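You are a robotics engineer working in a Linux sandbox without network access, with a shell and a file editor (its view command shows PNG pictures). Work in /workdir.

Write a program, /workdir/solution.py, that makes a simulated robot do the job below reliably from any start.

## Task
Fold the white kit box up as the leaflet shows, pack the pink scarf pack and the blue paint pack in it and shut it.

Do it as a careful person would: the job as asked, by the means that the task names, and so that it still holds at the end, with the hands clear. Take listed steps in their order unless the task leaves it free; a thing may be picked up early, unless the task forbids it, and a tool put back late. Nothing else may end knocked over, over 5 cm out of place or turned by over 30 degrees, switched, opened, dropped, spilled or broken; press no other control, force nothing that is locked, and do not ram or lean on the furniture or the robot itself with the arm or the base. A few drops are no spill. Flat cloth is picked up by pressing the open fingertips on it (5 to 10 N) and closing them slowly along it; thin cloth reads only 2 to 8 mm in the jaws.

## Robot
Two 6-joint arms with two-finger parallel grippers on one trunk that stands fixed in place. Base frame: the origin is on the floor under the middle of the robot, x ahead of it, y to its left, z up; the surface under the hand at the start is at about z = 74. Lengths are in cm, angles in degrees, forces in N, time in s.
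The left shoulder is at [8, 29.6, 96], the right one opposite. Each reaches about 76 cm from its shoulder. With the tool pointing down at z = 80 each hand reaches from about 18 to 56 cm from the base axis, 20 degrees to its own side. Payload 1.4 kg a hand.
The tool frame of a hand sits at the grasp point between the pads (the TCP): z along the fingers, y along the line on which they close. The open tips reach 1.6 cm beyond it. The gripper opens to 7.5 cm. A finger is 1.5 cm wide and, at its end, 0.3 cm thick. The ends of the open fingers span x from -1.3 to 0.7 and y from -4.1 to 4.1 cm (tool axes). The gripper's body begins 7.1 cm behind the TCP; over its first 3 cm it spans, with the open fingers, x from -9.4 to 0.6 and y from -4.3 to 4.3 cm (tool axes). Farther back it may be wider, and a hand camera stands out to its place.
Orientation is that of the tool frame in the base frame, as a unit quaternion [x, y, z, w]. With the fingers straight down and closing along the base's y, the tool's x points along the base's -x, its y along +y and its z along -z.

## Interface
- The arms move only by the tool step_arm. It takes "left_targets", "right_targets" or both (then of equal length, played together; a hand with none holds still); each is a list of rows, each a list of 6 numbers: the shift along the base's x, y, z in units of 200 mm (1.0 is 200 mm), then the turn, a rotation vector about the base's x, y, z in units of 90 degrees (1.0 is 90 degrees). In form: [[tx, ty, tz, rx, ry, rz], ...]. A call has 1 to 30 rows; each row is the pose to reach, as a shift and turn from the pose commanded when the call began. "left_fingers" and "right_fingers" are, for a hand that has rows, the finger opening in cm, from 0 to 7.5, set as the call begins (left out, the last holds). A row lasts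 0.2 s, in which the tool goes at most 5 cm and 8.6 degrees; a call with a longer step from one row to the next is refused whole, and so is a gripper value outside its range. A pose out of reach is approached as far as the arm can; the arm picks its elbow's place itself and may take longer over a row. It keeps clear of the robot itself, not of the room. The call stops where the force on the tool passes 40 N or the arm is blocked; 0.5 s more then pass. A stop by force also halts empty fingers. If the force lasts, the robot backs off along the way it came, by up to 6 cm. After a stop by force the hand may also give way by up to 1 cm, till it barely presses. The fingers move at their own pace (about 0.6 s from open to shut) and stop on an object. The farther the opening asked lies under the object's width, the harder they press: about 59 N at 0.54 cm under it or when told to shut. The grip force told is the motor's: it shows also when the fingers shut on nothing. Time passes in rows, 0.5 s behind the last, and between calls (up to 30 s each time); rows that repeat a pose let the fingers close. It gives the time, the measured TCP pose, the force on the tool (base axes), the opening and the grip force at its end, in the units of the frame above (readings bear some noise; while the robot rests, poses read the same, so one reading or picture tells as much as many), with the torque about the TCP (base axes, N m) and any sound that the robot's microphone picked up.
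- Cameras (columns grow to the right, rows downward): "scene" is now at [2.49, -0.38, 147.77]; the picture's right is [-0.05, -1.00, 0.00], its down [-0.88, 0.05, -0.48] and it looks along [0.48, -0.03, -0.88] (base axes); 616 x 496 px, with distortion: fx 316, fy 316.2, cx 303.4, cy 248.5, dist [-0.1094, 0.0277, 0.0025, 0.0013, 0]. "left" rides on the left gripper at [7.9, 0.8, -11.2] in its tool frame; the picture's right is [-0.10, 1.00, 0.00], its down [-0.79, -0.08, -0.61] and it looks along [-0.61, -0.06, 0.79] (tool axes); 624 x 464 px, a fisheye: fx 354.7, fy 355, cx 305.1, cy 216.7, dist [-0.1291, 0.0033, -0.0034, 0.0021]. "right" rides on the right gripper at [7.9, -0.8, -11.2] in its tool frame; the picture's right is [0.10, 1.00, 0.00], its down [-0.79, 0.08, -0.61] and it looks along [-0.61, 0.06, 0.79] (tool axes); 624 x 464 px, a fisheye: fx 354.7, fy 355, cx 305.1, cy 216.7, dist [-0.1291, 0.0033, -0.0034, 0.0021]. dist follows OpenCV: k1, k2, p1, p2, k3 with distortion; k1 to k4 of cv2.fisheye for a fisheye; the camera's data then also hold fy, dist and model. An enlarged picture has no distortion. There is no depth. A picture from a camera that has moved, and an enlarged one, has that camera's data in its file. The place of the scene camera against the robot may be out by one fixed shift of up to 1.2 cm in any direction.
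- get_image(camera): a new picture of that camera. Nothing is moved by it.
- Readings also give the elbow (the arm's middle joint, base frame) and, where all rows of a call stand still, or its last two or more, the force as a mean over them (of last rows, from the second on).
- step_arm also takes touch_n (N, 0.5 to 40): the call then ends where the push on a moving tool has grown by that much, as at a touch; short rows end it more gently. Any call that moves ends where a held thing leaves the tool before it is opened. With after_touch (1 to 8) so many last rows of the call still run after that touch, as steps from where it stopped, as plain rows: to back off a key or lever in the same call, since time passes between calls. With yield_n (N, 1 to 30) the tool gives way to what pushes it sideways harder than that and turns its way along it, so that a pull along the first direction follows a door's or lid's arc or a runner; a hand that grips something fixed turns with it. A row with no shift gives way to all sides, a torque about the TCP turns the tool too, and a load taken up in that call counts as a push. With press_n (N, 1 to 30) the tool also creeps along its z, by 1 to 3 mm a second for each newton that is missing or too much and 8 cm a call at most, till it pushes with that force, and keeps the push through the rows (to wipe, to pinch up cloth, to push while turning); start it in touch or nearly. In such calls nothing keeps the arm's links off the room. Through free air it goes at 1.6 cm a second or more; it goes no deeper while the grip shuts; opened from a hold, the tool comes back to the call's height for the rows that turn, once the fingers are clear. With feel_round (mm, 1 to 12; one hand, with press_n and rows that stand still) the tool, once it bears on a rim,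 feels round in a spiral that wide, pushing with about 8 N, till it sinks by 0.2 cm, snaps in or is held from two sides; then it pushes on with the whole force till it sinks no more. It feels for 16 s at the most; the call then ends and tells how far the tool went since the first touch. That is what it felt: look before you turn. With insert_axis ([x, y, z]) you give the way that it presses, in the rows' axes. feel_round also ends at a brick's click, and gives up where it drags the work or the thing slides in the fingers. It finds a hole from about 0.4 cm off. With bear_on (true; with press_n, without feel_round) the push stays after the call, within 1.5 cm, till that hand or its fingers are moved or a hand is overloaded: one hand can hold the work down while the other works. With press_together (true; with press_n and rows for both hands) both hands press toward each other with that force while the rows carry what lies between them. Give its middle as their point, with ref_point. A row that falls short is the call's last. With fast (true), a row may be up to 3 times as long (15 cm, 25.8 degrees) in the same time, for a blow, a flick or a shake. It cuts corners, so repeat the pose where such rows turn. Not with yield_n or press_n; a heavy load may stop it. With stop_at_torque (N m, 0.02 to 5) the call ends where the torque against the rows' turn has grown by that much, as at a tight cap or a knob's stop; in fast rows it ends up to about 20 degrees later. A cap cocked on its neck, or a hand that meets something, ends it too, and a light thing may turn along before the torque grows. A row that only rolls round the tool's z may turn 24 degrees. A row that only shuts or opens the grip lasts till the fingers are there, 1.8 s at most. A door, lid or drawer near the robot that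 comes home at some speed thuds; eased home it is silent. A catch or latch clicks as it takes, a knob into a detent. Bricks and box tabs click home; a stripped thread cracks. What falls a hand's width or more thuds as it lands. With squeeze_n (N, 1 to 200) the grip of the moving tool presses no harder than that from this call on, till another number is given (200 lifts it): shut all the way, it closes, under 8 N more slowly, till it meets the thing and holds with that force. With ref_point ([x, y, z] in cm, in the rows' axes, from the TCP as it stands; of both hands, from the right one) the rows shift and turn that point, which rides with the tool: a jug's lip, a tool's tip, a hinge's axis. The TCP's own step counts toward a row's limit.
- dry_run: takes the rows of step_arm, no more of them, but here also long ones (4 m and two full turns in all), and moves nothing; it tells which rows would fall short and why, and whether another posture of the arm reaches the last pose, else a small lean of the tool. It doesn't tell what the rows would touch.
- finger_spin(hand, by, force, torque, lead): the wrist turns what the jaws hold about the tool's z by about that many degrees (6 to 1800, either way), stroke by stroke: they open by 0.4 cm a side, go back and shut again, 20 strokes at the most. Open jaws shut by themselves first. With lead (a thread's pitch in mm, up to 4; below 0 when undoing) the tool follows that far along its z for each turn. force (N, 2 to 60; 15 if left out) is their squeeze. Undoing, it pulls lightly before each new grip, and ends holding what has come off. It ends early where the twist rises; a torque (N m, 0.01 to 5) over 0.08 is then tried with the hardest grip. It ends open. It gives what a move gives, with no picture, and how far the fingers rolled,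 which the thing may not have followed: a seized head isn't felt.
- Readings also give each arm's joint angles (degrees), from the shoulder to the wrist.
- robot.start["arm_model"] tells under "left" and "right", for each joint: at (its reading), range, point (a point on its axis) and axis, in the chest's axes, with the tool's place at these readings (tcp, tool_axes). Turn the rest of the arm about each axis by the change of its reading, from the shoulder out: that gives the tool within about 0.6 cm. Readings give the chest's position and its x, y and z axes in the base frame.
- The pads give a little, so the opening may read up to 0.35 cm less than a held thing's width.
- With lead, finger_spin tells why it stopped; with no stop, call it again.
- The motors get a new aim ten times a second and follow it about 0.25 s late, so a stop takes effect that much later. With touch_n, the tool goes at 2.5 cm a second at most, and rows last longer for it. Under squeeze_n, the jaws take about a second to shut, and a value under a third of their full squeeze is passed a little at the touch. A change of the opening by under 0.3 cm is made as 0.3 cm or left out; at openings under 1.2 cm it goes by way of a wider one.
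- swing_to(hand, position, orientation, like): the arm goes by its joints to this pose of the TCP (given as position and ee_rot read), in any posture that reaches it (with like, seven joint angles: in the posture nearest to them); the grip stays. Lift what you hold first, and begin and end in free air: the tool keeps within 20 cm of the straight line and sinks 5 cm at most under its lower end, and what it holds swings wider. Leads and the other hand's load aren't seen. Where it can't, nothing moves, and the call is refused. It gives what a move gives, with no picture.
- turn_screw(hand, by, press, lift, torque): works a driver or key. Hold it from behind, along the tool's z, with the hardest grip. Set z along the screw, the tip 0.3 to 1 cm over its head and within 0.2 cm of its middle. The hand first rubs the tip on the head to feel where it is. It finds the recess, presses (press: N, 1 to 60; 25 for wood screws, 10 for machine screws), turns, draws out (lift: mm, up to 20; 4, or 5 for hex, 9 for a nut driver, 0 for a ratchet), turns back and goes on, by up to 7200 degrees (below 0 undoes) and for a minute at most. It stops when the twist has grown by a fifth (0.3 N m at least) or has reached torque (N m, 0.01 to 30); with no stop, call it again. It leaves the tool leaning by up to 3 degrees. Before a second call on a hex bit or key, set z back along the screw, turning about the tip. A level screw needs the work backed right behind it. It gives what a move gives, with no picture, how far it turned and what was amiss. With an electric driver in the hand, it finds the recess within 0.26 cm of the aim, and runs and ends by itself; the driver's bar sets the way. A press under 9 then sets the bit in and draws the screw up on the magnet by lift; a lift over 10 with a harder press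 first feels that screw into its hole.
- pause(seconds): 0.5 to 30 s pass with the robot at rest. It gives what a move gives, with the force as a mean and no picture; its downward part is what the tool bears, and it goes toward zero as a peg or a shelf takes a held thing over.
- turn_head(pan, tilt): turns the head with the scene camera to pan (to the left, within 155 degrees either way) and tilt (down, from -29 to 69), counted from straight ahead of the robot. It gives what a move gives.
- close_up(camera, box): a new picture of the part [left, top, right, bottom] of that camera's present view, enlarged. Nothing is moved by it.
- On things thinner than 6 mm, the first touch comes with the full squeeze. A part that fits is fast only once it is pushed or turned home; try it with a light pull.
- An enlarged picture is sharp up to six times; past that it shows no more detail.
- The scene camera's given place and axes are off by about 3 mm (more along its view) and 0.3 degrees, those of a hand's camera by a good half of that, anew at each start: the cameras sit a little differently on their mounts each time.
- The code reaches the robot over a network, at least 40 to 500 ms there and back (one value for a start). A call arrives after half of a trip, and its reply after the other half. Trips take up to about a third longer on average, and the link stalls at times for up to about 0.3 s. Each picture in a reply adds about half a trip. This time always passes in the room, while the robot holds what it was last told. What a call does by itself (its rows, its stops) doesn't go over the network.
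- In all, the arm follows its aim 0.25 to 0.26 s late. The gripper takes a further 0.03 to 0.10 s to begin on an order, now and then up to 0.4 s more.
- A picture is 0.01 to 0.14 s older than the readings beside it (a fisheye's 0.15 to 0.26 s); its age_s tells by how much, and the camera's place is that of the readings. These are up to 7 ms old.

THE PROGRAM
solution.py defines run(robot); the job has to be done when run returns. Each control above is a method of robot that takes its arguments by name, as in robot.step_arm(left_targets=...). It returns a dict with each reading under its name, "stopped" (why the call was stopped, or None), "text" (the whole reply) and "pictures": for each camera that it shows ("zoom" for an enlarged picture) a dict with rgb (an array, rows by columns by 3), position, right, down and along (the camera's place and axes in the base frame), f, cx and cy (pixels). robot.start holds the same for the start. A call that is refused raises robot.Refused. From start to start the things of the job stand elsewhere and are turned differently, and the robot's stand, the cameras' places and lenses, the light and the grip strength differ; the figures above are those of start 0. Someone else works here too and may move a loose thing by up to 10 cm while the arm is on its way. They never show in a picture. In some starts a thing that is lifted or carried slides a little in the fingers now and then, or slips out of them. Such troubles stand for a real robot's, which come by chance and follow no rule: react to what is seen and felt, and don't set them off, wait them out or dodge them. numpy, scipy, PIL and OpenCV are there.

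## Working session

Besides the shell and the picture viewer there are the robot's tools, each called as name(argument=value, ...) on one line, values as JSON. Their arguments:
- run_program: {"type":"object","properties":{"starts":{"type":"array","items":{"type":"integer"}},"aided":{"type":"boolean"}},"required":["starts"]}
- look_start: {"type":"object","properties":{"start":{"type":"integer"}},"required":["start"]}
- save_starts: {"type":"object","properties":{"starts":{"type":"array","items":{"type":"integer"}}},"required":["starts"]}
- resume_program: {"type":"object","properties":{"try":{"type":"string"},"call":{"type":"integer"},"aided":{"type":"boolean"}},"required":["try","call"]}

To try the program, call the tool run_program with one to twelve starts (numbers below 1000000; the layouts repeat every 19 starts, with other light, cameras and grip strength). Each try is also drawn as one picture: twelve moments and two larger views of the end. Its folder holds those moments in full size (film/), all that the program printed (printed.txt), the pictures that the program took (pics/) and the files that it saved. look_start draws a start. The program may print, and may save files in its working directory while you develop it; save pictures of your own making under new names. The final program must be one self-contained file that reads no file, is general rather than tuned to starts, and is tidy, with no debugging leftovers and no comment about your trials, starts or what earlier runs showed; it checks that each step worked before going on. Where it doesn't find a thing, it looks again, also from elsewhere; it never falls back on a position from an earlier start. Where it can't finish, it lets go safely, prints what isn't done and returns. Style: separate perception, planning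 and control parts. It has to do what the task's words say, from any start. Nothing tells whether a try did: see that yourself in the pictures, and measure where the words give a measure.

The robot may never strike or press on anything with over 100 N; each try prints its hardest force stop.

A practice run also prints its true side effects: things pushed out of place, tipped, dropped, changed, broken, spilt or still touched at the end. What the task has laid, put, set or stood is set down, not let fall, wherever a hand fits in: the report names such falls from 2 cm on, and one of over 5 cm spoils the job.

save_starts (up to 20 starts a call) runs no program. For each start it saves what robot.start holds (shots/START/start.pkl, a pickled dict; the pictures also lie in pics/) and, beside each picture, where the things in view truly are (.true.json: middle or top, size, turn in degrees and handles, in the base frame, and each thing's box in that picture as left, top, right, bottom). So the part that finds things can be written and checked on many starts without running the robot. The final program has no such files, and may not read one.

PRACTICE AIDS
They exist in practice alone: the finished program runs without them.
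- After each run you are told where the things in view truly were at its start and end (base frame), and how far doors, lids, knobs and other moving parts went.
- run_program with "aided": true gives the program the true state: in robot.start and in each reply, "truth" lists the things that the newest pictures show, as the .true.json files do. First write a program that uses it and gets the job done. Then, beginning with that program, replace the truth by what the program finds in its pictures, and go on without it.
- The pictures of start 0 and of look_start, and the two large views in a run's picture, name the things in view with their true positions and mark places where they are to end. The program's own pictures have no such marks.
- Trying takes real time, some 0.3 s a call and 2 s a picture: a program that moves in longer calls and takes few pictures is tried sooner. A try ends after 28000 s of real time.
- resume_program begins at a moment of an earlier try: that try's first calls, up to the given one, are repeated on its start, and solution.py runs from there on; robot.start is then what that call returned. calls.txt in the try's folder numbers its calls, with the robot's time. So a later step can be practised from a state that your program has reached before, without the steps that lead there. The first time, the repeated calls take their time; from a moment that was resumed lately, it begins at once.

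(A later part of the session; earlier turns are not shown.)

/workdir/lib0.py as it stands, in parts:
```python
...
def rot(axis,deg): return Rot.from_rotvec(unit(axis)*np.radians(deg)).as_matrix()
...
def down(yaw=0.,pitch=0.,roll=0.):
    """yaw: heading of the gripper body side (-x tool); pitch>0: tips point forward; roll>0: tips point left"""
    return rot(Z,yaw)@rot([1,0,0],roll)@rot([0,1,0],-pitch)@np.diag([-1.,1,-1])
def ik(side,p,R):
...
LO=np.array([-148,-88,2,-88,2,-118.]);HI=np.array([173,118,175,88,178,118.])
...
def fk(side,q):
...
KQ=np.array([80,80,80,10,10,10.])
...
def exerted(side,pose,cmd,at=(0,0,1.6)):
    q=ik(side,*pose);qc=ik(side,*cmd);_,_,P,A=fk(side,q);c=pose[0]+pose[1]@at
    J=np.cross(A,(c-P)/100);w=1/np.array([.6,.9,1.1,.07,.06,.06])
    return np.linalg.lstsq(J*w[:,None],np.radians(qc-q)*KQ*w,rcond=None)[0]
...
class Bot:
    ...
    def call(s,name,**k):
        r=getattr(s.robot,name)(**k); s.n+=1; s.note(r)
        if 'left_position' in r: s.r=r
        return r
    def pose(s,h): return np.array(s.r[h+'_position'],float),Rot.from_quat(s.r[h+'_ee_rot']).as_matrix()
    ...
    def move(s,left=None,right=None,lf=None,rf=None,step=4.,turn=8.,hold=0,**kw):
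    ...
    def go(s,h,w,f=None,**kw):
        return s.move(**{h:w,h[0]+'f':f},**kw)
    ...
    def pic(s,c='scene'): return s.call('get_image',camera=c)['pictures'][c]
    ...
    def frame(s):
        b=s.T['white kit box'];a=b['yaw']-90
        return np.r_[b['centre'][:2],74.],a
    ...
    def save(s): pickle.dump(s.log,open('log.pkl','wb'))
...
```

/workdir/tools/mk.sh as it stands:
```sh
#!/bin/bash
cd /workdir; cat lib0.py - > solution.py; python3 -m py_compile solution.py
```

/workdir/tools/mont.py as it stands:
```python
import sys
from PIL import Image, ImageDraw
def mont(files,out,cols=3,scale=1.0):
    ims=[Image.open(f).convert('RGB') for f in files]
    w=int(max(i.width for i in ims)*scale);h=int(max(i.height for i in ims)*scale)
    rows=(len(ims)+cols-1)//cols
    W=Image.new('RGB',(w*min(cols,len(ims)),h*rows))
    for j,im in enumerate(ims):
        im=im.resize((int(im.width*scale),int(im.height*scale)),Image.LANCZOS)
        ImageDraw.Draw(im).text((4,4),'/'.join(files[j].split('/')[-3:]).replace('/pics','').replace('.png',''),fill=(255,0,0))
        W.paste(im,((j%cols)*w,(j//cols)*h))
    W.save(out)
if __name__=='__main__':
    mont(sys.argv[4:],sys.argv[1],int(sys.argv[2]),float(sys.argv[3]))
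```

```bash
cd /workdir && sed -n 133,175p runs/012_start13/solution.py; echo ------; sed -n 133,190p runs/013_start13/solution.py; echo -----; sed -n 133,190p runs/014_start13/solution.py; ls runs/00[2-5]*/pics | head -60
```

```text
    c,a=b.frame();u=heading(a);v=heading(a+90)
    B=lambda x,y,z:c+x*u+y*v+z*Z
    M=np.array([u,v,Z])
    def tips():
        p,R=b.pose('left');w=b.r['left_gripper_width']/2
        return M@(p+R@[0,-w,1.6]-c),M@(p+R@[0,w,1.6]-c)
    def st(tag=''):
        p,R=b.pose('left');i,o=tips()
        print(f'[{b.n}]',tag,'in',i,'out',o,'Fq',M@exerted('left',(p,R),b.cmd['left']),'w',b.r['left_gripper_width'],b.r['left_gripper_force'],'RS',b.T['right side']['now'],b.T['white kit box']['centre'],b.T['white kit box']['tilt'],np.degrees(np.arcsin(-R[:,2]@v)).round(1))
    b.move(right=([30,-38,98],down(0,10)))
    b.head(-8,62)
    W=6.6
    def P(y,z,tilt,F=0,w=W,mid=False):
        L=down(a,0,-tilt);at=np.array([0,-w/2,1.6])
        return loaded('left',B(0,y,z)-L@at,L,-F*Z,at*[1,0,1] if mid else at)
    b.move(left=P(7.7,3,8),lf=W)
    b.move(left=P(7.7,0.2,8),step=.5);st('outer');ho=tips()[1][2]
    b.move(left=P(7.7,2,-4))
    b.move(left=P(7.7,-.3,-4),step=.5);st('inner');hi=tips()[0][2]
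    t0=np.degrees((hi-ho)/W)+.5
    b.move(left=P(7.7,1.5,t0))
    b.move(left=P(7.7,hi,t0),step=.5);st()
    b.move(left=P(7.7,hi,t0,18,mid=True),step=1);st('press')
    b.call('close_up',camera='left',box=[140,40,500,310])
    b.move(left=P(7.7,hi,t0,18,5.8,mid=True),lf=0,squeeze_n=9,hold=6);st('squeeze')
    b.call('close_up',camera='left',box=[140,40,500,310])
    w=b.r['left_gripper_width'];y=tips()[0][1]
    for th in [0,4,8,14,20,30,40]:
        b.move(left=P(y,hi,t0-th,18,w),turn=2);st()
        if w-b.r['left_gripper_width']>2: break
    b.call('close_up',camera='left',box=[140,40,500,310])
    b.move(left=b.cmd['left'],lf=7.5,hold=3);st()
    b.rel('left',8*Z);st()
------
    c,a=b.frame();u=heading(a);v=heading(a+90)
    B=lambda x,y,z:c+x*u+y*v+z*Z
    M=np.array([u,v,Z]);h='right'
    def tips():
        p,R=b.pose(h);w=b.r[h+'_gripper_width']/2
        return M@(p+R@[0,-w,1.6]-c),M@(p+R@[0,w,1.6]-c)
    def st(tag=''):
        p,R=b.pose(h);i,o=tips()
        print(f'[{b.n}]',tag,'in',i[1:],'out',o[1:],'Fq',(M@exerted(h,(p,R),b.cmd[h])).round(0),'w',b.r[h+'_gripper_width'],b.r[h+'_gripper_force'],'RS',b.T['right side']['now'],b.T['white kit box']['centre'],b.T['white kit box']['tilt'],np.degrees(np.arcsin(-R[:,2]@v)).round(1))
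    b.move(left=([30,38,98],down(0,10)))
    W=6.6
    def P(y,z,tilt,F=0,w=W,mid=False):
        L=down(a,0,-tilt);at=np.array([0,-w/2,1.6])
        return loaded(h,B(0,y,z)-L@at,L,-F*Z,at*[1,0,1] if mid else at)
    b.go(h,P(7.7,3,8),W)
    b.go(h,P(7.7,0.2,8),step=.5);ho=tips()[1][2]
    b.go(h,P(7.7,2,-4))
    b.go(h,P(7.7,-.3,-4),step=.5);hi=tips()[0][2]
    t0=np.degrees((hi-ho)/W)+.5
    b.go(h,P(7.7,1.5,t0))
    b.go(h,P(7.7,hi,t0),step=.5)
    b.go(h,P(7.7,hi,t0,18,mid=True),step=1);st('press')
    b.go(h,P(7.7,hi,t0,18,5.8,mid=True),0,squeeze_n=9,hold=10);st('squeeze')
    w=b.r[h+'_gripper_width'];y=tips()[0][1]
    for k in range(3):
        b.go(h,[P(y,hi,t0-th,18,w) for th in range(0,31,5)],turn=3);st('rolled')
        w=b.r[h+'_gripper_width']
        b.go(h,P(y,hi,t0-30,18,w+1),w+1,hold=3);st('open')
        b.go(h,[P(y,hi,t0-th,18,w+1) for th in range(30,-1,-5)]);st('back')
        b.go(h,P(y,hi,t0,18,w),0,hold=10);st('squeeze')
        w=b.r[h+'_gripper_width']
        if w<2.5: break
    b.go(h,P(y,hi,0,10,.3),0,hold=5,squeeze_n=30);st('squeeze')
    b.go(h,P(y-1,hi+.5,0,0,3),3,hold=3);st('open')
    for over in [20,35,50]:
        b.go(h,P(y,hi,0,0,.3),0,hold=3)
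        b.go(h,[P(y,hi,-th,6,.3) for th in range(0,over+1,5)]);st('over')
        b.go(h,P(y-1,hi+1.5,-over/2,0,4),4,hold=3);st('open')
    b.rel(h,8*Z);st()
    b.pic(h)
-----
    c,a=b.frame();u=heading(a);v=heading(a+90)
    B=lambda x,y,z:c+x*u+y*v+z*Z
    rng=np.random.default_rng(1)
    data=[]
    for h,o,sg in [('right','left',-1),('left','right',1)]:
        b.go(o,([28,-38*sg,98],down(0,10)))
        n=0
        while n<22:
            p=B(rng.uniform(-10,10),rng.uniform(-4,10),rng.uniform(6,16))
            az=np.degrees(np.arctan2(p[1]-30*sg,p[0]-6))
            R=down(az,rng.uniform(-10,35),rng.uniform(-20,20))@rot(Z,rng.uniform(-80,80))
            W=p+R@[-4.4,0,-16.6];cam=p+R@[7.9,0,-11.2]
            if margin(h,p,R)<8 or min(p[0],W[0],cam[0])<27 or (W-c)@v<-9 or (cam-c)@v<-9: continue
            n+=1
            b.go(h,(p,R),7.5 if n%4 else 3,hold=1)
            pic=b.pic(h);data.append((h,pic,{k:x for k,x in b.r.items() if k!='pictures'},b.cmd[h]))
    pickle.dump((data,b.T),open('data.pkl','wb'))
runs/002_start13/pics:
000_left.json
000_left.png
000_right.json
000_right.png
000_scene.json
000_scene.png
003_scene.json
003_scene.png
004_zoom.json
004_zoom.png
005_zoom.json
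005_zoom.png
006_zoom.json
006_zoom.png
007_zoom.json
007_zoom.png
008_zoom.json
008_zoom.png

runs/003_start13/pics:
000_left.json
000_left.png
000_right.json
000_right.png
000_scene.json
000_scene.png
003_scene.json
003_scene.png
004_zoom.json
004_zoom.png
005_zoom.json
005_zoom.png
006_zoom.json
006_zoom.png
007_zoom.json
007_zoom.png
008_zoom.json
008_zoom.png
009_zoom.json
009_zoom.png
010_zoom.json
010_zoom.png
011_zoom.json
011_zoom.png
012_zoom.json
012_zoom.png
013_zoom.json
013_zoom.png
014_zoom.json
014_zoom.png

runs/004_start13/pics:
000_left.json
000_left.png
000_right.json
000_right.png
000_scene.json
000_scene.png
003_scene.json
```

```bash
cd /workdir && python3 tools/mont.py /tmp/a.png 3 0.8 runs/002_start13/pics/003_scene.png runs/002_start13/pics/00[4-8]_zoom.png
```

```text
(no output)
```

View /tmp/a.png

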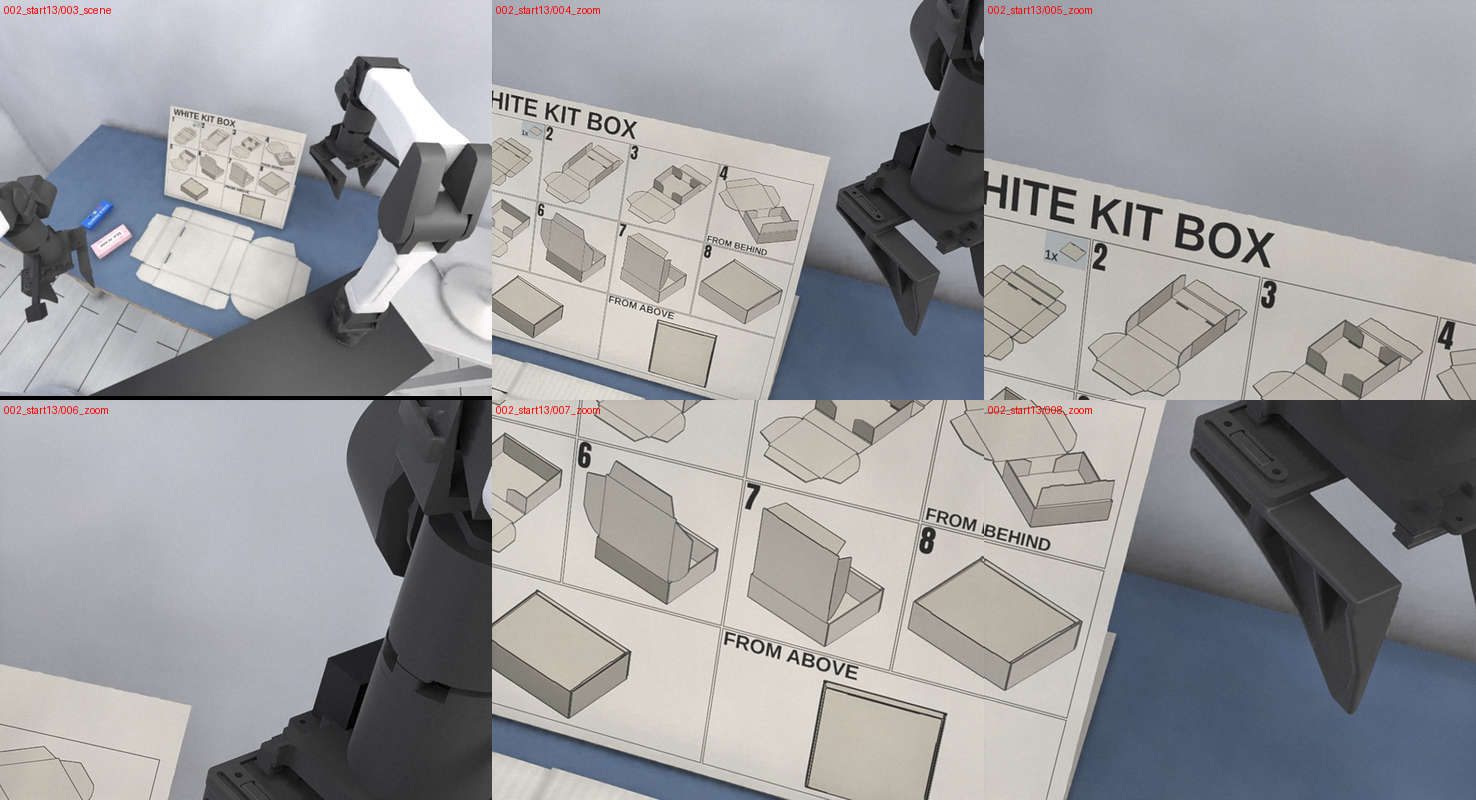

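```bash
cd /workdir && cat > tools/cal1.py <<'E'
import sys; sys.path.insert(0,'/workdir')
from lib0 import *
from scipy.optimize import least_squares
def grav(h,q):
    p,R,P,A=fk(h,q)
    pts=[(P[1]+P[2])/2,(P[2]+P[3])/2,(P[3]+P[4])/2,P[4]+R@[0,0,6]];ms=[1.5,1.,.45,.9]
    tau=np.zeros(6)
    for j in range(1,6):
        for k,(x,m) in enumerate(zip(pts,ms)):
            if k>=min(j-1,3): tau[j]+=A[j]@np.cross((x-P[j])/100,-9.81*m*Z)
    return tau
G0=np.array([0,.05,.15,.35,1.2,0])
for run in sys.argv[1:]:
  res,c,a=pickle.load(open(f'runs/{run}/fit.pkl','rb'))
  print(run,c,a)
  for h in ['right','left']:
    D=[r for r in res if r[0]==h and np.sqrt(np.diag(r[7])[:3].sum())<.35]
    Q=[ik(h,r[1],r[2]) for r in D];G=[grav(h,q) for q in Q]
    def pred(x,i):
        p,R,_,_=fk(h,Q[i]+x[:6]+(G0+x[15:21])*G[i])
        p=p+R@x[6:9];R=R@Rot.from_rotvec(np.radians(x[9:12])).as_matrix()
        return p+x[12:15],R
    def f(x):
        o=[]
        for i,r in enumerate(D):
            p,R=pred(x,i);o.append(np.r_[p-r[3],np.degrees(Rot.from_matrix(R@r[4].T).as_rotvec())/3]/.08)
        return np.r_[np.ravel(o),x[:6]/2,x[6:9]/.15,x[9:12]/.2,x[12:15]/.1,x[15:]/[.01,.05,.07,.2,.4,.01]]
    s=least_squares(f,np.zeros(21));e=s.fun[:6*len(D)].reshape(-1,6)*.08
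    print(h,np.sqrt((e**2).mean(0))*[1,1,1,3,3,3]); print([round(float(x),3) for x in s.x])
E
python3 tools/cal1.py 014_start13 014_start16
```

```text
014_start13 [43.2 -8.  74. ] 45.4340506321394
right [0.09 0.11 0.06 0.2  0.13 0.24]
[0.092, 0.243, -0.88, 0.885, 1.017, -2.671, -0.038, 0.004, 0.16, -0.128, -0.252, -0.027, 0.387, 0.316, 0.04, 0.0, -0.022, -0.028, 0.099, -0.134, 0.0]
left [0.09 0.1  0.09 0.23 0.17 0.29]
[-0.342, 0.816, -1.251, 1.21, 0.554, 1.392, -0.155, -0.054, 0.032, 0.018, -0.274, -0.007, 0.356, -0.015, 0.008, 0.0, -0.037, 0.007, 0.024, 0.089, 0.0]
014_start16 [40.  -0.3 74. ] 51.19641342910434
right [0.08 0.12 0.1  0.25 0.13 0.32]
[-0.213, -0.453, 0.029, 0.204, 0.883, 0.692, -0.047, -0.036, 0.096, -0.101, -0.331, 0.012, 0.159, 0.171, 0.056, 0.0, 0.014, -0.09, 0.006, -0.165, 0.0]
left [0.07 0.12 0.07 0.21 0.15 0.24]
[-0.395, -1.11, 0.004, -1.13, -0.991, 2.553, -0.179, -0.228, 0.124, 0.214, -0.111, 0.006, 0.017, 0.142, -0.051, 0.0, 0.049, 0.045, 0.011, -0.078, 0.0]
```

```bash
cd /workdir && python3 - <<'E'
s=open('lib0.py').read()
head,tail=s.split("class Bot:")
cal='''
def grav(h,q):
    p,R,P,A=fk(h,q)
    pts=[(P[1]+P[2])/2,(P[2]+P[3])/2,(P[3]+P[4])/2,P[4]+R@[0,0,6]];ms=[1.5,1.,.45,.9]
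    tau=np.zeros(6)
    for j in range(1,6):
        for k,(x,m) in enumerate(zip(pts,ms)):
            if k>=min(j-1,3): tau[j]+=A[j]@np.cross((x-P[j])/100,-9.81*m*Z)
    return tau
G0=np.array([0,.05,.15,.35,1.2,0])
CAL={43.2:{'right':[0.092, 0.243, -0.88, 0.885, 1.017, -2.671, -0.038, 0.004, 0.16, -0.128, -0.252, -0.027, 0.387, 0.316, 0.04, 0.0, -0.022, -0.028, 0.099, -0.134, 0.0],
'left':[-0.342, 0.816, -1.251, 1.21, 0.554, 1.392, -0.155, -0.054, 0.032, 0.018, -0.274, -0.007, 0.356, -0.015, 0.008, 0.0, -0.037, 0.007, 0.024, 0.089, 0.0]},
40.0:{'right':[-0.213, -0.453, 0.029, 0.204, 0.883, 0.692, -0.047, -0.036, 0.096, -0.101, -0.331, 0.012, 0.159, 0.171, 0.056, 0.0, 0.014, -0.09, 0.006, -0.165, 0.0],
'left':[-0.395, -1.11, 0.004, -1.13, -0.991, 2.553, -0.179, -0.228, 0.124, 0.214, -0.111, 0.006, 0.017, 0.142, -0.051, 0.0, 0.049, 0.045, 0.011, -0.078, 0.0]}}
'''
extra='''
class Cal(Bot):
    def setup(s,key=43.2):
        s.X={h:np.array(x) for h,x in CAL[key].items()}; s.box()
    def box(s):
        c,a=s.frame();s.c=c;s.a=a+.4;s.M=rot(Z,s.a)
    def B(s,x,y,z): return s.c+s.M@[x,y,z]
    def true(s,h):
        x=s.X[h];q=ik(h,*s.pose(h));p,R,_,_=fk(h,q+x[:6]+(G0+x[15:])*grav(h,q));return p+x[12:15],R
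    def aim(s,h,p,R,F=None,at=(0,0,1.6)):
        x=s.X[h];q=ik(h,p-x[12:15],R)
        if q is None: raise RuntimeError(f'unreachable {h} {p} {R}')
        if min((q-LO).min(),(HI-q).min())<0: print('LIMIT',h,q)
        _,_,P,A=fk(h,q)
        q=q-x[:6]-(G0+x[15:])*grav(h,q)
        if F is not None: q=q+np.degrees(np.einsum('ij,ij->i',A,np.cross((p+R@at-P)/100,F))/KQ)
        return fk(h,q)[:2]
    def P(s,h,pt,L,at=(0,0,1.6),F=None,fat=None):
        """box-frame point pt for the tool point at; L orientation in box frame"""
        R=s.M@L;at=np.array(at,float)
        return s.aim(h,s.B(*pt)-R@at,R,None if F is None else s.M@F,at if fat is None else np.array(fat,float))
    def W(s,h): return s.r[h+'_gripper_width']
    def tips(s,h):
        p,R=s.true(h);w=s.W(h)/2
        return s.M.T@(p+R@[0,-w,1.6]-s.c),s.M.T@(p+R@[0,w,1.6]-s.c)
    def st(s,h,tag=''):
        i,o=s.tips(h);bx=s.T['white kit box']
        sh=lambda n:''.join(w[0] for w in n.split()).upper()
        F=s.M.T@exerted(h,s.pose(h),s.cmd[h])
        f=lambda x,n=1:'('+' '.join(f'{v:.{n}f}' for v in x)+')'
        print(f'[{s.n}] {tag} {h[0]}',f(i),f(o),'F',f(F,0),f'g{s.r[h+"_gripper_force"]:.0f}','box',f(s.M.T@(np.array(bx['centre'])-s.c)),f"{bx['yaw']-89.6-s.a:.0f}",bx['tilt'],' '.join(f"{sh(n)}={t['now']:.0f}" for n,t in sorted(s.T.items()) if 'now' in t and abs(t['now'])>.6))
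def run(robot):
    b=Cal(robot)
    try: exp(b)
    finally: b.save()
'''
open('lib1.py','w').write(head+cal+"class Bot:"+tail.split('def run(robot)')[0]+extra)
E
sed -i 's/lib0.py/lib1.py/' tools/mk.sh
tools/mk.sh <<'E'
def exp(b):
    b.setup();h='right'
    b.move(left=([30,38,98],down(0,10)))
    b.head(-8,62)
    W=6.8
    def P(y,z,tilt,F=0,w=W,mid=False):
        return b.P(h,(0,y,z),down(0,0,-tilt),(0,-w/2,1.6),-F*Z,(0,0,1.6) if mid else None)
    b.go(h,P(7.7,3,0),W);b.st(h)
    b.go(h,P(7.7,.3,-2),step=1);b.st(h)
    b.go(h,P(7.7,.2,2,16,mid=True),step=1);b.st(h,'press')
    b.go(h,P(8.1,.2,2,16,5.6,mid=True),0,squeeze_n=9,hold=10);b.st(h,'squeeze')
    b.pic(h)
    w=b.W(h);y=b.tips(h)[0][1];hi=.2
    b.go(h,[P(y,hi,-th,16,w) for th in range(0,31,5)],turn=3);b.st(h,'rolled')
    w=b.W(h)
    b.go(h,P(y,hi,-30,16,w+1),w+1,hold=3);b.st(h,'open')
    b.go(h,[P(y,hi,-th,16,w+1) for th in range(30,-1,-5)]);b.st(h,'back')
    b.go(h,P(y,hi,0,16,w),0,hold=10);b.st(h,'squeeze')
    w=b.W(h)
    b.go(h,[P(y,hi,-th,16,w) for th in range(0,46,5)],turn=3);b.st(h,'rolled')
    b.pic(h)
    w=b.W(h)
    b.go(h,P(y,hi,-45,16,w+1),w+1,hold=3);b.st(h,'open')
    b.go(h,[P(y,hi,-th,16,w+1) for th in range(45,-1,-5)]);b.st(h,'back')
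    b.pic(h)
E
```

```text
(no output)
```

run_program(starts=[13], aided=true)

```text
start 13: the program ran to its end; ended at 31 s after 17 calls; force stops 0; side effects: kit box is still touched; kit box right side is still touched; picture: runs/015_start13/film.png
truly, at the start (base frame, cm): white kit box middle [43.2, -8.0, 74.1], turned 135.0 degrees; pink scarf pack middle [57.3, 15.2, 75.0], turned 109.0 degrees; white kit box inside top [43.1, -8.1, 74.3], turned 135.0 degrees; blue paint pack middle [69.4, 18.1, 74.9], turned 127.0 degrees; white kit box back wall middle [35.6, -15.6, 74.1], turned to -0.0 degrees (shut 90.0, open 0.0); white kit box right back ear middle [27.7, -7.7, 74.1], turned to 0.0 degrees (shut 90.0, open 0.0); white kit box lid middle [28.5, -22.9, 74.1], turned to 0.0 degrees (shut 90.0, open 0.0); white kit box right lid wing middle [21.0, -16.0, 74.1], turned to 0.0 degrees (shut 90.0, open 0.0); white kit box right side middle [35.2, -0.1, 74.1], turned to 0.0 degrees (shut 90.0, open 0.0); white kit box right front ear middle [42.8, 7.5, 74.1], turned to -0.0 degrees (shut 90.0, open 0.0); white kit box left back ear middle [43.7, -23.5, 74.1], turned to 0.0 degrees (shut 90.0, open 0.0); white kit box left lid wing middle [35.5, -30.3, 74.1], turned to 0.0 degrees (shut 90.0, open 0.0); white kit box lid flap middle [21.6, -29.8, 74.1], turned to 0.0 degrees (shut 90.0, open 0.0); white kit box left side middle [51.2, -15.9, 74.1], turned to 0.0 degrees (shut 90.0, open 0.0); white kit box front wall middle [50.7, -0.4, 74.1], turned to -0.0 degrees (shut 90.0, open 0.0); white kit box wall top middle [52.8, 1.7, 74.1], turned to -0.0 degrees (shut 90.0, open 0.0)
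truly, at the end (base frame, cm): white kit box middle [42.6, -7.2, 74.1], turned 136.0 degrees; pink scarf pack middle [57.3, 15.2, 75.0], turned 109.0 degrees; white kit box inside top [42.5, -7.3, 74.3], turned 136.0 degrees; blue paint pack middle [69.4, 18.1, 74.9], turned 127.0 degrees; white kit box right side middle [34.5, 0.6, 74.3], turned to 4.1 degrees (shut 90.0, open 0.0); white kit box right back ear middle [27.1, -7.2, 74.3], turned to 0.1 degrees (shut 90.0, open 0.0); white kit box right front ear middle [41.9, 8.3, 74.3], turned to 0.0 degrees (shut 90.0, open 0.0); white kit box back wall middle [35.2, -14.9, 74.1], turned to 0.1 degrees (shut 90.0, open 0.0); white kit box front wall middle [50.0, 0.6, 74.2], turned to 0.0 degrees (shut 90.0, open 0.0); white kit box wall top middle [52.0, 2.7, 74.2], turned to -0.0 degrees (shut 90.0, open 0.0); white kit box inner wall middle [54.0, 4.7, 74.2], turned to -0.0 degrees (shut 90.0, open 0.0); white kit box left side middle [50.7, -14.9, 74.2], turned to 0.0 degrees (shut 90.0, open 0.0); white kit box right lid wing middle [20.6, -15.5, 74.1], turned to 0.0 degrees (shut 90.0, open 0.0); white kit box left back ear middle [43.3, -22.6, 74.2], turned to 0.0 degrees (shut 90.0, open 0.0); white kit box lid middle [28.1, -22.3, 74.2], turned to -0.1 degrees (shut 90.0, open 0.0); white kit box left front ear middle [58.1, -7.2, 74.2], turned to 0.0 degrees (shut 90.0, open 0.0)
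truly, parts that move: white kit box back wall turns from 90 (shut) to 0 (open) degrees: -0 at the start, -0 to 0.1 on the way, 0.1 at the end; white kit box right back ear turns from 90 (shut) to 0 (open) degrees: 0 at the start, 0 to 0.1 on the way, 0.1 at the end; white kit box lid turns from 90 (shut) to 0 (open) degrees: 0 at the start, -0.1 to 0 on the way, -0.1 at the end; white kit box right lid wing turns from 90 (shut) to 0 (open) degrees: 0 at the start, 0 to 0 on the way, 0 at the end; white kit box right side turns from 90 (shut) to 0 (open) degrees: 0 at the start, 0 to 5.1 on the way, 4.1 at the end; white kit box right front ear turns from 90 (shut) to 0 (open) degrees: -0 at the start, -0 to -0 on the way, 0 at the end; white kit box left back ear turns from 90 (shut) to 0 (open) degrees: 0 at the start, 0 to 0 on the way, 0 at the end; white kit box left lid wing turns from 90 (shut) to 0 (open) degrees: 0 at the start, 0 to 0 on the way, 0 at the end
[4]  r (-0.2 7.7 3.1) (-0.2 14.5 3.0) F (-0 0 -0) g0 box (0.0 0.0 0.1) 0 0 
[5]  r (0.0 7.8 0.5) (0.0 14.6 0.7) F (-0 0 -1) g0 box (0.0 0.0 0.1) 0 0 
[6] press r (-0.0 7.8 0.1) (-0.0 14.6 -0.2) F (-0 0 -15) g0 box (0.0 0.0 0.1) 0 0 
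[7] squeeze r (-0.0 8.1 0.1) (0.0 14.0 -0.2) F (-0 1 -15) g6 box (0.0 0.3 0.1) 1 0 
[9] rolled r (0.0 9.3 0.0) (0.0 9.4 0.1) F (0 3 -11) g0 box (0.1 0.9 0.1) 1 0 RS=5
[10] open r (0.0 8.9 -0.0) (0.0 9.8 0.5) F (0 -1 -13) g0 box (0.1 0.9 0.1) 1 0 RS=5
[11] back r (0.1 9.2 0.0) (0.1 10.2 0.1) F (-1 -1 -16) g0 box (0.1 0.9 0.1) 1 0 RS=4
[12] squeeze r (0.1 9.2 0.1) (0.1 9.2 0.1) F (-1 -1 -15) g14 box (0.1 1.0 0.1) 1 0 RS=4
[13] rolled r (-0.0 8.9 -0.2) (-0.0 8.9 -0.2) F (0 -2 -13) g14 box (0.1 1.0 0.1) 1 0 RS=4
[15] open r (0.0 9.0 -0.1) (0.0 9.6 0.6) F (-1 -2 -14) g0 box (0.1 1.0 0.1) 1 0 RS=4
[16] back r (0.1 9.3 0.1) (0.1 10.2 0.1) F (-0 -1 -16) g0 box (0.1 1.0 0.1) 1 0 RS=4
```

```bash
cd /workdir && tools/mk.sh <<'E'
def exp(b):
    b.setup();h='right'
    b.move(left=([30,38,98],down(0,10)))
    b.head(-8,62)
    W=6.8
    def P(y,z,tilt,F=0,w=W,mid=False):
        return b.P(h,(0,y,z),down(0,0,-tilt),(0,-w/2,1.6),-F*Z,(0,0,1.6) if mid else None)
    b.go(h,P(7.7,3,0),W)
    b.go(h,P(7.7,.3,-2),step=1)
    b.go(h,P(7.7,.2,2,16,mid=True),step=1);b.st(h,'press')
    b.go(h,P(8.1,.2,2,16,5.6,mid=True),0,squeeze_n=9,hold=10);b.st(h,'squeeze')
    b.call('close_up',camera=h,box=[140,40,500,310])
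    hi=.2
    for top in [5,12,25,40]:
        w=b.W(h);y=b.tips(h)[0][1]
        b.go(h,[P(y,hi,-th,16,w) for th in np.linspace(0,top,6)],turn=3);b.st(h,'rolled')
        w=min(b.W(h)+1,6.8)
        b.go(h,P(y,hi,-top,16,w),w,hold=3);b.st(h,'open')
        w=6.5
        b.go(h,[P(y,hi,-th,16,w) for th in np.linspace(top,0,4)],w);b.st(h,'back')
        b.call('close_up',camera=h,box=[140,40,500,310])
        th=np.radians(b.T['right side']['now']);w=.5+5*np.cos(th)
        b.go(h,P(y,hi,0,16,w),0,hold=10);b.st(h,'squeeze')
        if b.W(h)<2: break
    b.pic(h)
E
```

```text
(no output)
```

run_program(starts=[13], aided=true)

```text
start 13: the program ran to its end; ended at 45 s after 29 calls; force stops 0; side effects: kit box right side is still touched; picture: runs/016_start13/film.png
truly, at the start (base frame, cm): white kit box middle [43.2, -8.0, 74.1], turned 135.0 degrees; pink scarf pack middle [57.3, 15.2, 75.0], turned 109.0 degrees; white kit box inside top [43.1, -8.1, 74.3], turned 135.0 degrees; blue paint pack middle [69.4, 18.1, 74.9], turned 127.0 degrees; white kit box back wall middle [35.6, -15.6, 74.1], turned to -0.0 degrees (shut 90.0, open 0.0); white kit box right back ear middle [27.7, -7.7, 74.1], turned to 0.0 degrees (shut 90.0, open 0.0); white kit box lid middle [28.5, -22.9, 74.1], turned to 0.0 degrees (shut 90.0, open 0.0); white kit box right lid wing middle [21.0, -16.0, 74.1], turned to 0.0 degrees (shut 90.0, open 0.0); white kit box right side middle [35.2, -0.1, 74.1], turned to 0.0 degrees (shut 90.0, open 0.0); white kit box right front ear middle [42.8, 7.5, 74.1], turned to -0.0 degrees (shut 90.0, open 0.0); white kit box left back ear middle [43.7, -23.5, 74.1], turned to 0.0 degrees (shut 90.0, open 0.0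); white kit box left lid wing middle [35.5, -30.3, 74.1], turned to 0.0 degrees (shut 90.0, open 0.0); white kit box lid flap middle [21.6, -29.8, 74.1], turned to 0.0 degrees (shut 90.0, open 0.0); white kit box left side middle [51.2, -15.9, 74.1], turned to 0.0 degrees (shut 90.0, open 0.0); white kit box front wall middle [50.7, -0.4, 74.1], turned to -0.0 degrees (shut 90.0, open 0.0); white kit box wall top middle [52.8, 1.7, 74.1], turned to -0.0 degrees (shut 90.0, open 0.0)
truly, at the end (base frame, cm): white kit box middle [41.7, -5.7, 74.1], turned 138.0 degrees; pink scarf pack middle [57.3, 15.2, 75.0], turned 109.0 degrees; white kit box inside top [41.6, -5.8, 74.3], turned 138.0 degrees; blue paint pack middle [69.4, 18.1, 74.9], turned 127.0 degrees; white kit box right side middle [33.4, 1.9, 74.1], turned to -0.1 degrees (shut 90.0, open 0.0); white kit box right back ear middle [26.2, -6.0, 74.2], turned to 1.1 degrees (shut 90.0, open 0.0); white kit box right front ear middle [40.7, 9.8, 74.2], turned to 1.0 degrees (shut 90.0, open 0.0); white kit box back wall middle [34.5, -13.6, 74.1], turned to 0.0 degrees (shut 90.0, open 0.0); white kit box front wall middle [48.9, 2.2, 74.2], turned to 0.0 degrees (shut 90.0, open 0.0); white kit box wall top middle [50.9, 4.4, 74.2], turned to -0.0 degrees (shut 90.0, open 0.0); white kit box inner wall middle [52.8, 6.5, 74.2], turned to -0.0 degrees (shut 90.0, open 0.0); white kit box right lid wing middle [19.9, -14.5, 74.2], turned to 0.1 degrees (shut 90.0, open 0.0); white kit box left side middle [50.0, -13.3, 74.2], turned to 0.0 degrees (shut 90.0, open 0.0); white kit box lid middle [27.6, -21.1, 74.2], turned to -0.0 degrees (shut 90.0, open 0.0); white kit box left back ear middle [42.8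, -21.1, 74.2], turned to 0.1 degrees (shut 90.0, open 0.0); white kit box left front ear middle [57.2, -5.3, 74.2], turned to 0.1 degrees (shut 90.0, open 0.0)
truly, parts that move: white kit box back wall turns from 90 (shut) to 0 (open) degrees: -0 at the start, -0 to 0.1 on the way, 0 at the end; white kit box right back ear turns from 90 (shut) to 0 (open) degrees: 0 at the start, 0 to 1.1 on the way, 1.1 at the end; white kit box lid turns from 90 (shut) to 0 (open) degrees: 0 at the start, -0.1 to 0 on the way, -0 at the end; white kit box right lid wing turns from 90 (shut) to 0 (open) degrees: 0 at the start, 0 to 0.1 on the way, 0.1 at the end; white kit box right side turns from 90 (shut) to 0 (open) degrees: 0 at the start, -0.1 to 7.5 on the way, -0.1 at the end; white kit box right front ear turns from 90 (shut) to 0 (open) degrees: -0 at the start, -0 to 1 on the way, 1 at the end; white kit box left back ear turns from 90 (shut) to 0 (open) degrees: 0 at the start, 0 to 0.1 on the way, 0.1 at the end; white kit box left lid wing turns from 90 (shut) to 0 (open) degrees: 0 at the start, 0 to 0 on the way, 0 at the end
[6] press r (-0.1 7.8 0.0) (-0.1 14.6 -0.2) F (-0 0 -16) g0 box (0.0 0.0 0.1) 0 0 
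[7] squeeze r (-0.1 8.1 0.1) (-0.1 14.0 -0.2) F (-0 1 -15) g7 box (0.0 0.3 0.1) 1 0 
[9] rolled r (-0.1 8.1 0.0) (-0.1 14.0 0.5) F (-0 3 -15) g6 box (0.0 0.3 0.1) 1 0 RS=8
[10] open r (-0.1 8.1 0.1) (-0.1 14.9 0.6) F (-0 3 -15) g0 box (0.0 0.3 0.1) 1 0 
[11] back r (-0.1 8.4 0.1) (-0.1 14.8 0.1) F (0 3 -15) g0 box (0.1 0.4 0.1) 1 0 
[13] squeeze r (-0.0 9.4 0.1) (-0.0 12.6 0.1) F (-0 2 -15) g5 box (0.1 0.6 0.1) 1 0 
[14] rolled r (0.0 10.2 0.1) (0.0 10.2 0.1) F (0 3 -14) g43 box (0.2 1.1 0.1) 1 0 
[15] open r (-0.0 9.7 0.0) (-0.0 10.7 0.2) F (0 1 -14) g0 box (0.1 1.0 0.1) 1 0 
[16] back r (-0.4 10.0 0.0) (-0.4 16.5 0.2) F (0 2 -15) g0 box (0.1 1.0 0.1) 1 0 
[18] squeeze r (-0.3 10.9 0.1) (-0.4 13.4 0.1) F (0 2 -16) g2 box (0.3 1.4 0.1) 2 0 
[19] rolled r (-0.4 11.1 0.0) (-0.4 11.1 0.0) F (1 2 -13) g2 box (0.4 1.8 0.1) 2 0 
[20] open r (-0.3 10.9 0.0) (-0.3 11.8 0.4) F (0 1 -14) g0 box (0.4 1.8 0.1) 2 0 
[21] back r (-0.3 11.4 0.1) (-0.2 17.9 0.3) F (-0 2 -16) g0 box (0.4 1.8 0.1) 2 0 
[23] squeeze r (-0.2 12.4 0.1) (-0.2 15.1 0.1) F (-0 2 -15) g3 box (0.5 2.0 0.1) 2 0 
[24] rolled r (-0.3 12.6 -0.1) (-0.3 12.6 -0.1) F (0 2 -13) g5 box (0.5 2.5 0.1) 2 0 
[25] open r (-0.3 12.4 -0.0) (-0.3 13.1 0.5) F (1 0 -14) g0 box (0.5 2.5 0.1) 2 0 
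[26] back r (-0.2 12.8 0.1) (-0.1 19.2 0.3) F (-0 2 -16) g0 box (0.5 2.5 0.1) 2 0 
[28] squeeze r (-0.2 14.0 0.1) (-0.2 16.1 0.1) F (0 2 -16) g3 box (0.6 2.7 0.1) 3 0 RBE=1 RFE=1
```

```bash
cd /workdir && tools/mk.sh <<'E'
def exp(b):
    b.setup();h='right'
    b.move(left=([30,38,98],down(0,10)))
    b.head(-8,62)
    W=6.6
    for pitch,press,sq,t0,y0 in [(0,20,15,1,7.9),(0,25,20,0,7.9),(25,20,15,1,7.9),(-15,20,15,1,7.9),(40,20,15,1,7.9),(0,12,9,0,7.9)]:
        def P(y,z,tilt,F=0,w=W,mid=False):
            return b.P(h,(0,y,z),down(0,pitch,-tilt),(0,-w/2,1.6),-F*Z,(0,0,1.6) if mid else None)
        b.box();print('---',pitch,press,sq,t0,y0)
        b.go(h,P(y0,3,0),W)
        b.go(h,P(y0,.3,t0),step=1)
        b.go(h,P(y0,.2,t0,press,mid=True),step=1)
        b.go(h,P(y0+.3,.2,t0,press,5.6,mid=True),0,squeeze_n=sq,hold=10);b.st(h,'squeeze')
        w=b.W(h);y=b.tips(h)[0][1]
        for top in [4,12]:
            b.go(h,P(y,.2,-top,press,w),turn=2);b.st(h,'rolled')
            if b.W(h)<4: break
        b.go(h,P(y,.2,-top,press,w),6.6,hold=3);b.st(h,'open')
        b.go(h,P(y,3,0),W)
E
```

```text
(no output)
```

run_program(starts=[13], aided=true)

```text
start 13: the program ran to its end; ended at 84 s after 51 calls; force stops 0; side effects: none; picture: runs/017_start13/film.png
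truly, at the start (base frame, cm): white kit box middle [43.2, -8.0, 74.1], turned 135.0 degrees; pink scarf pack middle [57.3, 15.2, 75.0], turned 109.0 degrees; white kit box inside top [43.1, -8.1, 74.3], turned 135.0 degrees; blue paint pack middle [69.4, 18.1, 74.9], turned 127.0 degrees; white kit box back wall middle [35.6, -15.6, 74.1], turned to -0.0 degrees (shut 90.0, open 0.0); white kit box right back ear middle [27.7, -7.7, 74.1], turned to 0.0 degrees (shut 90.0, open 0.0); white kit box lid middle [28.5, -22.9, 74.1], turned to 0.0 degrees (shut 90.0, open 0.0); white kit box right lid wing middle [21.0, -16.0, 74.1], turned to 0.0 degrees (shut 90.0, open 0.0); white kit box right side middle [35.2, -0.1, 74.1], turned to 0.0 degrees (shut 90.0, open 0.0); white kit box right front ear middle [42.8, 7.5, 74.1], turned to -0.0 degrees (shut 90.0, open 0.0); white kit box left back ear middle [43.7, -23.5, 74.1], turned to 0.0 degrees (shut 90.0, open 0.0); white kit box left lid wing middle [35.5, -30.3, 74.1], turned to 0.0 degrees (shut 90.0, open 0.0); white kit box lid flap middle [21.6, -29.8, 74.1], turned to 0.0 degrees (shut 90.0, open 0.0); white kit box left side middle [51.2, -15.9, 74.1], turned to 0.0 degrees (shut 90.0, open 0.0); white kit box front wall middle [50.7, -0.4, 74.1], turned to -0.0 degrees (shut 90.0, open 0.0); white kit box wall top middle [52.8, 1.7, 74.1], turned to -0.0 degrees (shut 90.0, open 0.0)
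truly, at the end (base frame, cm): white kit box middle [40.8, -10.1, 74.1], turned 137.0 degrees; pink scarf pack middle [57.3, 15.2, 75.0], turned 109.0 degrees; white kit box inside top [40.7, -10.2, 74.3], turned 137.0 degrees; blue paint pack middle [69.4, 18.1, 74.9], turned 127.0 degrees; white kit box right side middle [32.6, -2.4, 74.3], turned to 2.3 degrees (shut 90.0, open 0.0); white kit box right front ear middle [40.0, 5.4, 74.3], turned to 0.3 degrees (shut 90.0, open 0.0); white kit box right back ear middle [25.4, -10.2, 74.3], turned to 0.1 degrees (shut 90.0, open 0.0); white kit box front wall middle [48.1, -2.2, 74.2], turned to 0.2 degrees (shut 90.0, open 0.0); white kit box wall top middle [50.1, -0.1, 74.2], turned to -0.0 degrees (shut 90.0, open 0.0); white kit box back wall middle [33.5, -17.9, 74.2], turned to 0.0 degrees (shut 90.0, open 0.0); white kit box inner wall middle [52.0, 2.0, 74.2], turned to 0.0 degrees (shut 90.0, open 0.0); white kit box left side middle [49.0, -17.7, 74.2], turned to 0.0 degrees (shut 90.0, open 0.0); white kit box right lid wing middle [18.9, -18.7, 74.2], turned to 0.1 degrees (shut 90.0, open 0.0); white kit box left front ear middle [56.3, -9.8, 74.2], turned to 0.3 degrees (shut 90.0, open 0.0); white kit box lid middle [26.6, -25.4, 74.2], turned to -0.0 degrees (shut 90.0, open 0.0); white kit box left back ear middle [41.7, -25.5, 74.2], turned to 0.3 degrees (shut 90.0, open 0.0)
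truly, parts that move: white kit box back wall turns from 90 (shut) to 0 (open) degrees: -0 at the start, -0 to 0.1 on the way, 0 at the end; white kit box right back ear turns from 90 (shut) to 0 (open) degrees: 0 at the start, 0 to 0.1 on the way, 0.1 at the end; white kit box lid turns from 90 (shut) to 0 (open) degrees: 0 at the start, -0.1 to 0 on the way, -0 at the end; white kit box right lid wing turns from 90 (shut) to 0 (open) degrees: 0 at the start, 0 to 0.1 on the way, 0.1 at the end; white kit box right side turns from 90 (shut) to 0 (open) degrees: 0 at the start, 0 to 15.4 on the way, 2.3 at the end; white kit box right front ear turns from 90 (shut) to 0 (open) degrees: -0 at the start, -0 to 0.3 on the way, 0.3 at the end; white kit box left back ear turns from 90 (shut) to 0 (open) degrees: 0 at the start, 0 to 0.3 on the way, 0.3 at the end; white kit box left lid wing turns from 90 (shut) to 0 (open) degrees: 0 at the start, 0 to 0 on the way, 0 at the end

[24] rolled r (-0.6 8.1 0.1) (-0.7 13.9 0.5) F (1 4 -20) g10 box (0.0 0.1 0.1) 1 0 RS=6
[25] rolled r (-0.6 8.4 0.2) (-0.6 13.6 1.2) F (-0 3 -18) g9 box (0.0 0.1 0.1) 1 0 RS=15
[26] open r (-0.6 8.4 0.1) (-0.6 14.7 1.5) F (-0 3 -18) g0 box (0.0 0.1 0.1) 1 0 RS=1
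--- -15 20 15 1 7.9
[31] squeeze r (0.2 8.1 0.0) (0.2 13.9 -0.2) F (-0 1 -19) g9 box (0.0 0.1 0.1) 0 0 RS=1
[32] rolled r (0.2 8.2 0.0) (0.2 13.8 0.4) F (0 3 -19) g10 box (0.0 0.1 0.1) 0 0 RS=7
[33] rolled r (0.2 8.9 0.1) (0.2 13.6 1.1) F (1 3 -18) g13 box (0.0 0.1 0.1) 0 0 RS=15
[34] open r (0.2 8.8 -0.0) (0.2 15.1 1.6) F (0 1 -19) g0 box (0.0 0.1 0.1) 0 0 
--- 40 20 15 1 7.9
[39] squeeze r (-0.6 8.5 0.1) (-0.7 13.9 -0.1) F (3 1 -23) g11 box (0.0 0.1 0.1) 0 0 RS=1
[40] STOP right p [33.03 -1.2  75.62] p-cmd [8.17 7.34 6.04] rot [ 12.73 -21.08   2.72] F [-1.6  0.1 21.1] w 5.46 right hand out of reach, approached as far as the arm can: row 4 (row 4: the arm would meet the robot's body; 
[40] rolled r (-0.6 8.5 0.1) (-0.7 13.9 0.1) F (0 0 0) g11 box (0.0 0.1 0.1) 0 0 RS=3
[41] STOP right p [33.03 -1.2  75.62] p-cmd [7.76 7.26 5.64] rot [  7.71 -25.92   4.97] F [-2.2  1.2 21.6] w 5.46 right hand out of reach, approached as far as the arm can: row 1 (row 1: the arm would meet the robot's body; 
[41] rolled r (-0.6 8.5 0.1) (-0.7 13.9 0.1) F (0 0 0) g10 box (0.0 0.1 0.1) 0 0 RS=3
[42] STOP right p [32.66 -0.94 75.72] p-cmd [7.39 7.52 5.74] rot [  8.95 -24.9    5.08] F [-2.7  0.8 22.9] w 6.53 right hand out of reach, approached as far as the arm can: row 1 (row 1: the arm would meet the robot's body; 
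[42] open r (-0.6 8.4 0.1) (-0.8 15.0 0.2) F (0 0 0) g0 box (0.0 0.1 0.1) 0 0 RS=3
[43] STOP right p [32.67 -0.94 75.72] p-cmd [-0.38 -0.6  -2.82] rot [0.15 2.07 1.39] F [-2.4  1.3 22.6] w 6.53 right hand out of reach, approached as far as the arm can: row 1 (row 1: the arm would meet the robot's body; 
--- 0 12 9 0 7.9
[46] STOP right p [31.65 -2.81 75.93] p-cmd [-1.65 -2.12  2.95] rot [-7.16  3.98 -1.2 ] F [ 0.1 -0.6  2.6] w 6.54 stops so far: 1 stopped in row 4 (right hand): the arm was blocked (hand on something outside); the commanded pose is now the 
[47] squeeze r (-3.8 7.9 0.1) (-3.8 13.3 -0.0) F (3 1 -12) g9 box (-3.2 -0.4 0.1) 1 0 RS=3
[48] rolled r (-3.8 7.9 0.1) (-3.7 13.3 0.4) F (3 3 -11) g8 box (-3.2 -0.4 0.1) 1 0 RS=8
[49] rolled r (-3.6 8.4 0.2) (-3.4 11.7 0.8) F (3 2 -11) g0 box (-3.0 -0.1 0.2) 1 0 RS=2
[50] open r (-3.6 8.2 0.1) (-3.2 14.5 1.7) F (3 1 -12) g0 box (-3.0 -0.1 0.1) 1 0 RS=2
```

```bash
cd /workdir && head -22 runs/017_start13/printed.txt | cut -c1-200; python3 - <<'E'
import pickle
L=pickle.load(open('runs/017_start13/log.pkl','rb'))
print(L[40]['text'][-900:])
print(L[46]['text'][-900:])
E
```

```text
--- 0 20 15 1 7.9
[7] squeeze r (-0.0 8.0 -0.0) (-0.0 13.9 -0.2) F (-0 1 -19) g15 box (0.1 0.2 0.1) 0 0 
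[8] rolled r (-0.0 8.0 0.0) (-0.1 13.9 0.3) F (0 4 -18) g14 box (0.1 0.2 0.1) 0 0 RS=6
[9] rolled r (-0.0 8.0 0.0) (-0.0 13.7 1.1) F (-0 4 -17) g11 box (0.1 0.2 0.1) 0 0 RS=15
[10] open r (-0.1 7.9 -0.0) (-0.1 14.4 1.3) F (-0 3 -18) g0 box (0.1 0.2 0.1) 0 0 
--- 0 25 20 0 7.9
[15] squeeze r (-0.1 7.9 -0.1) (-0.1 13.8 -0.3) F (-0 2 -24) g16 box (-0.1 0.1 0.1) 0 0 
[16] rolled r (-0.0 8.0 -0.1) (-0.1 13.8 0.2) F (0 4 -23) g17 box (-0.1 0.1 0.1) 0 0 RS=6
[17] rolled r (-0.1 7.9 -0.1) (-0.1 13.6 1.0) F (-0 4 -22) g16 box (-0.1 0.1 0.1) 0 0 RS=15
[18] open r (-0.0 7.9 -0.1) (-0.1 14.3 1.2) F (0 4 -22) g0 box (-0.1 0.1 0.1) 0 0 
--- 25 20 15 1 7.9
[23] squeeze r (-0.6 8.1 0.1) (-0.7 13.9 -0.1) F (1 1 -21) g9 box (0.0 0.1 0.1) 1 0 
[24] rolled r (-0.6 8.1 0.1) (-0.7 13.9 0.5) F (1 4 -20) g10 box (0.0 0.1 0.1) 1 0 RS=6
[25] rolled r (-0.6 8.4 0.2) (-0.6 13.6 1.2) F (-0 3 -18) g9 box (0.0 0.1 0.1) 1 0 RS=15
[26] open r (-0.6 8.4 0.1) (-0.6 14.7 1.5) F (-0 3 -18) g0 box (0.0 0.1 0.1) 1 0 RS=1
--- -15 20 15 1 7.9
[31] squeeze r (0.2 8.1 0.0) (0.2 13.9 -0.2) F (-0 1 -19) g9 box (0.0 0.1 0.1) 0 0 RS=1
[32] rolled r (0.2 8.2 0.0) (0.2 13.8 0.4) F (0 3 -19) g10 box (0.0 0.1 0.1) 0 0 RS=7
[33] rolled r (0.2 8.9 0.1) (0.2 13.6 1.1) F (1 3 -18) g13 box (0.0 0.1 0.1) 0 0 RS=15
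[34] open r (0.2 8.8 -0.0) (0.2 15.1 1.6) F (0 1 -19) g0 box (0.0 0.1 0.1) 0 0 
--- 40 20 15 1 7.9
[39] squeeze r (-0.6 8.5 0.1) (-0.7 13.9 -0.1) F (3 1 -23) g11 box (0.0 0.1 0.1) 0 0 RS=1
[0.0, 0.996, 0.003, 0.086]
left_contact_force: [0.5, 0.1, -0.1]
left_wrist_torque: [0.05, 0.03, 0.02]
left_gripper_width: 7.5
left_gripper_force: 0.0
left_joint angles: [-17.2, -3.9, 0.0, 107.4, 66.9, 87.5, -17.0]
left_elbow: [6.19, 30.09, 122.3]
right_position: [33.03, -1.2, 75.62]
right_ee_rot: [-0.359, 0.869, 0.152, 0.305]
right_contact_force: [-1.6, 0.1, 21.1]
right_wrist_torque: [-0.44, -0.66, 0.0]
right_gripper_width: 5.46
right_gripper_force: 10.7
right_joint angles: [45.7, 29.9, 0.0, 134.6, -24.3, 87.9, 1.6]
right_elbow: [16.6, -19.11, 118.89]
right hand out of reach, approached as far as the arm can: row 4 (row 4: the arm would meet the robot's body; short by 0.4 cm and 3.0 degrees)
right joints allow a turn about the tool's z of: [0.0, -80.0]
chest position: [-0.03, -0.02, 95.99]
chest axes: [[1.0, 0.0, 0.0003], [0.0, 1.0, 0.0], [-0.0003, 0.0, 1.0]]
head pan, tilt: [-8.0, 62.1]
eft_ee_rot: [0.0, 0.996, 0.004, 0.086]
left_contact_force: [0.3, 0.2, -0.5]
left_wrist_torque: [0.04, -0.02, 0.03]
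left_gripper_width: 7.5
left_gripper_force: 0.1
left_joint angles: [-17.2, -3.9, 0.0, 107.4, 66.9, 87.6, -17.0]
left_elbow: [6.19, 30.09, 122.3]
right_position: [31.65, -2.81, 75.93]
right_ee_rot: [-0.36, 0.93, -0.041, -0.069]
right_contact_force: [0.1, -0.6, 2.6]
right_wrist_torque: [-0.09, 0.0, 0.04]
right_gripper_width: 6.54
right_gripper_force: 0.3
right_joint angles: [46.6, 54.7, 0.0, 78.3, 56.2, 90.9, 4.3]
right_elbow: [22.19, -12.89, 111.31]
right joints allow a turn about the tool's z of: [110.0, -120.0]
chest position: [0.0, -0.02, 95.99]
chest axes: [[1.0, 0.0, 0.0], [0.0, 1.0, 0.0], [0.0, 0.0, 1.0]]
head pan, tilt: [-8.0, 62.1]
stops so far: 1
stopped in row 4 (right hand): the arm was blocked (hand on something outside); the commanded pose is now the measured one
```

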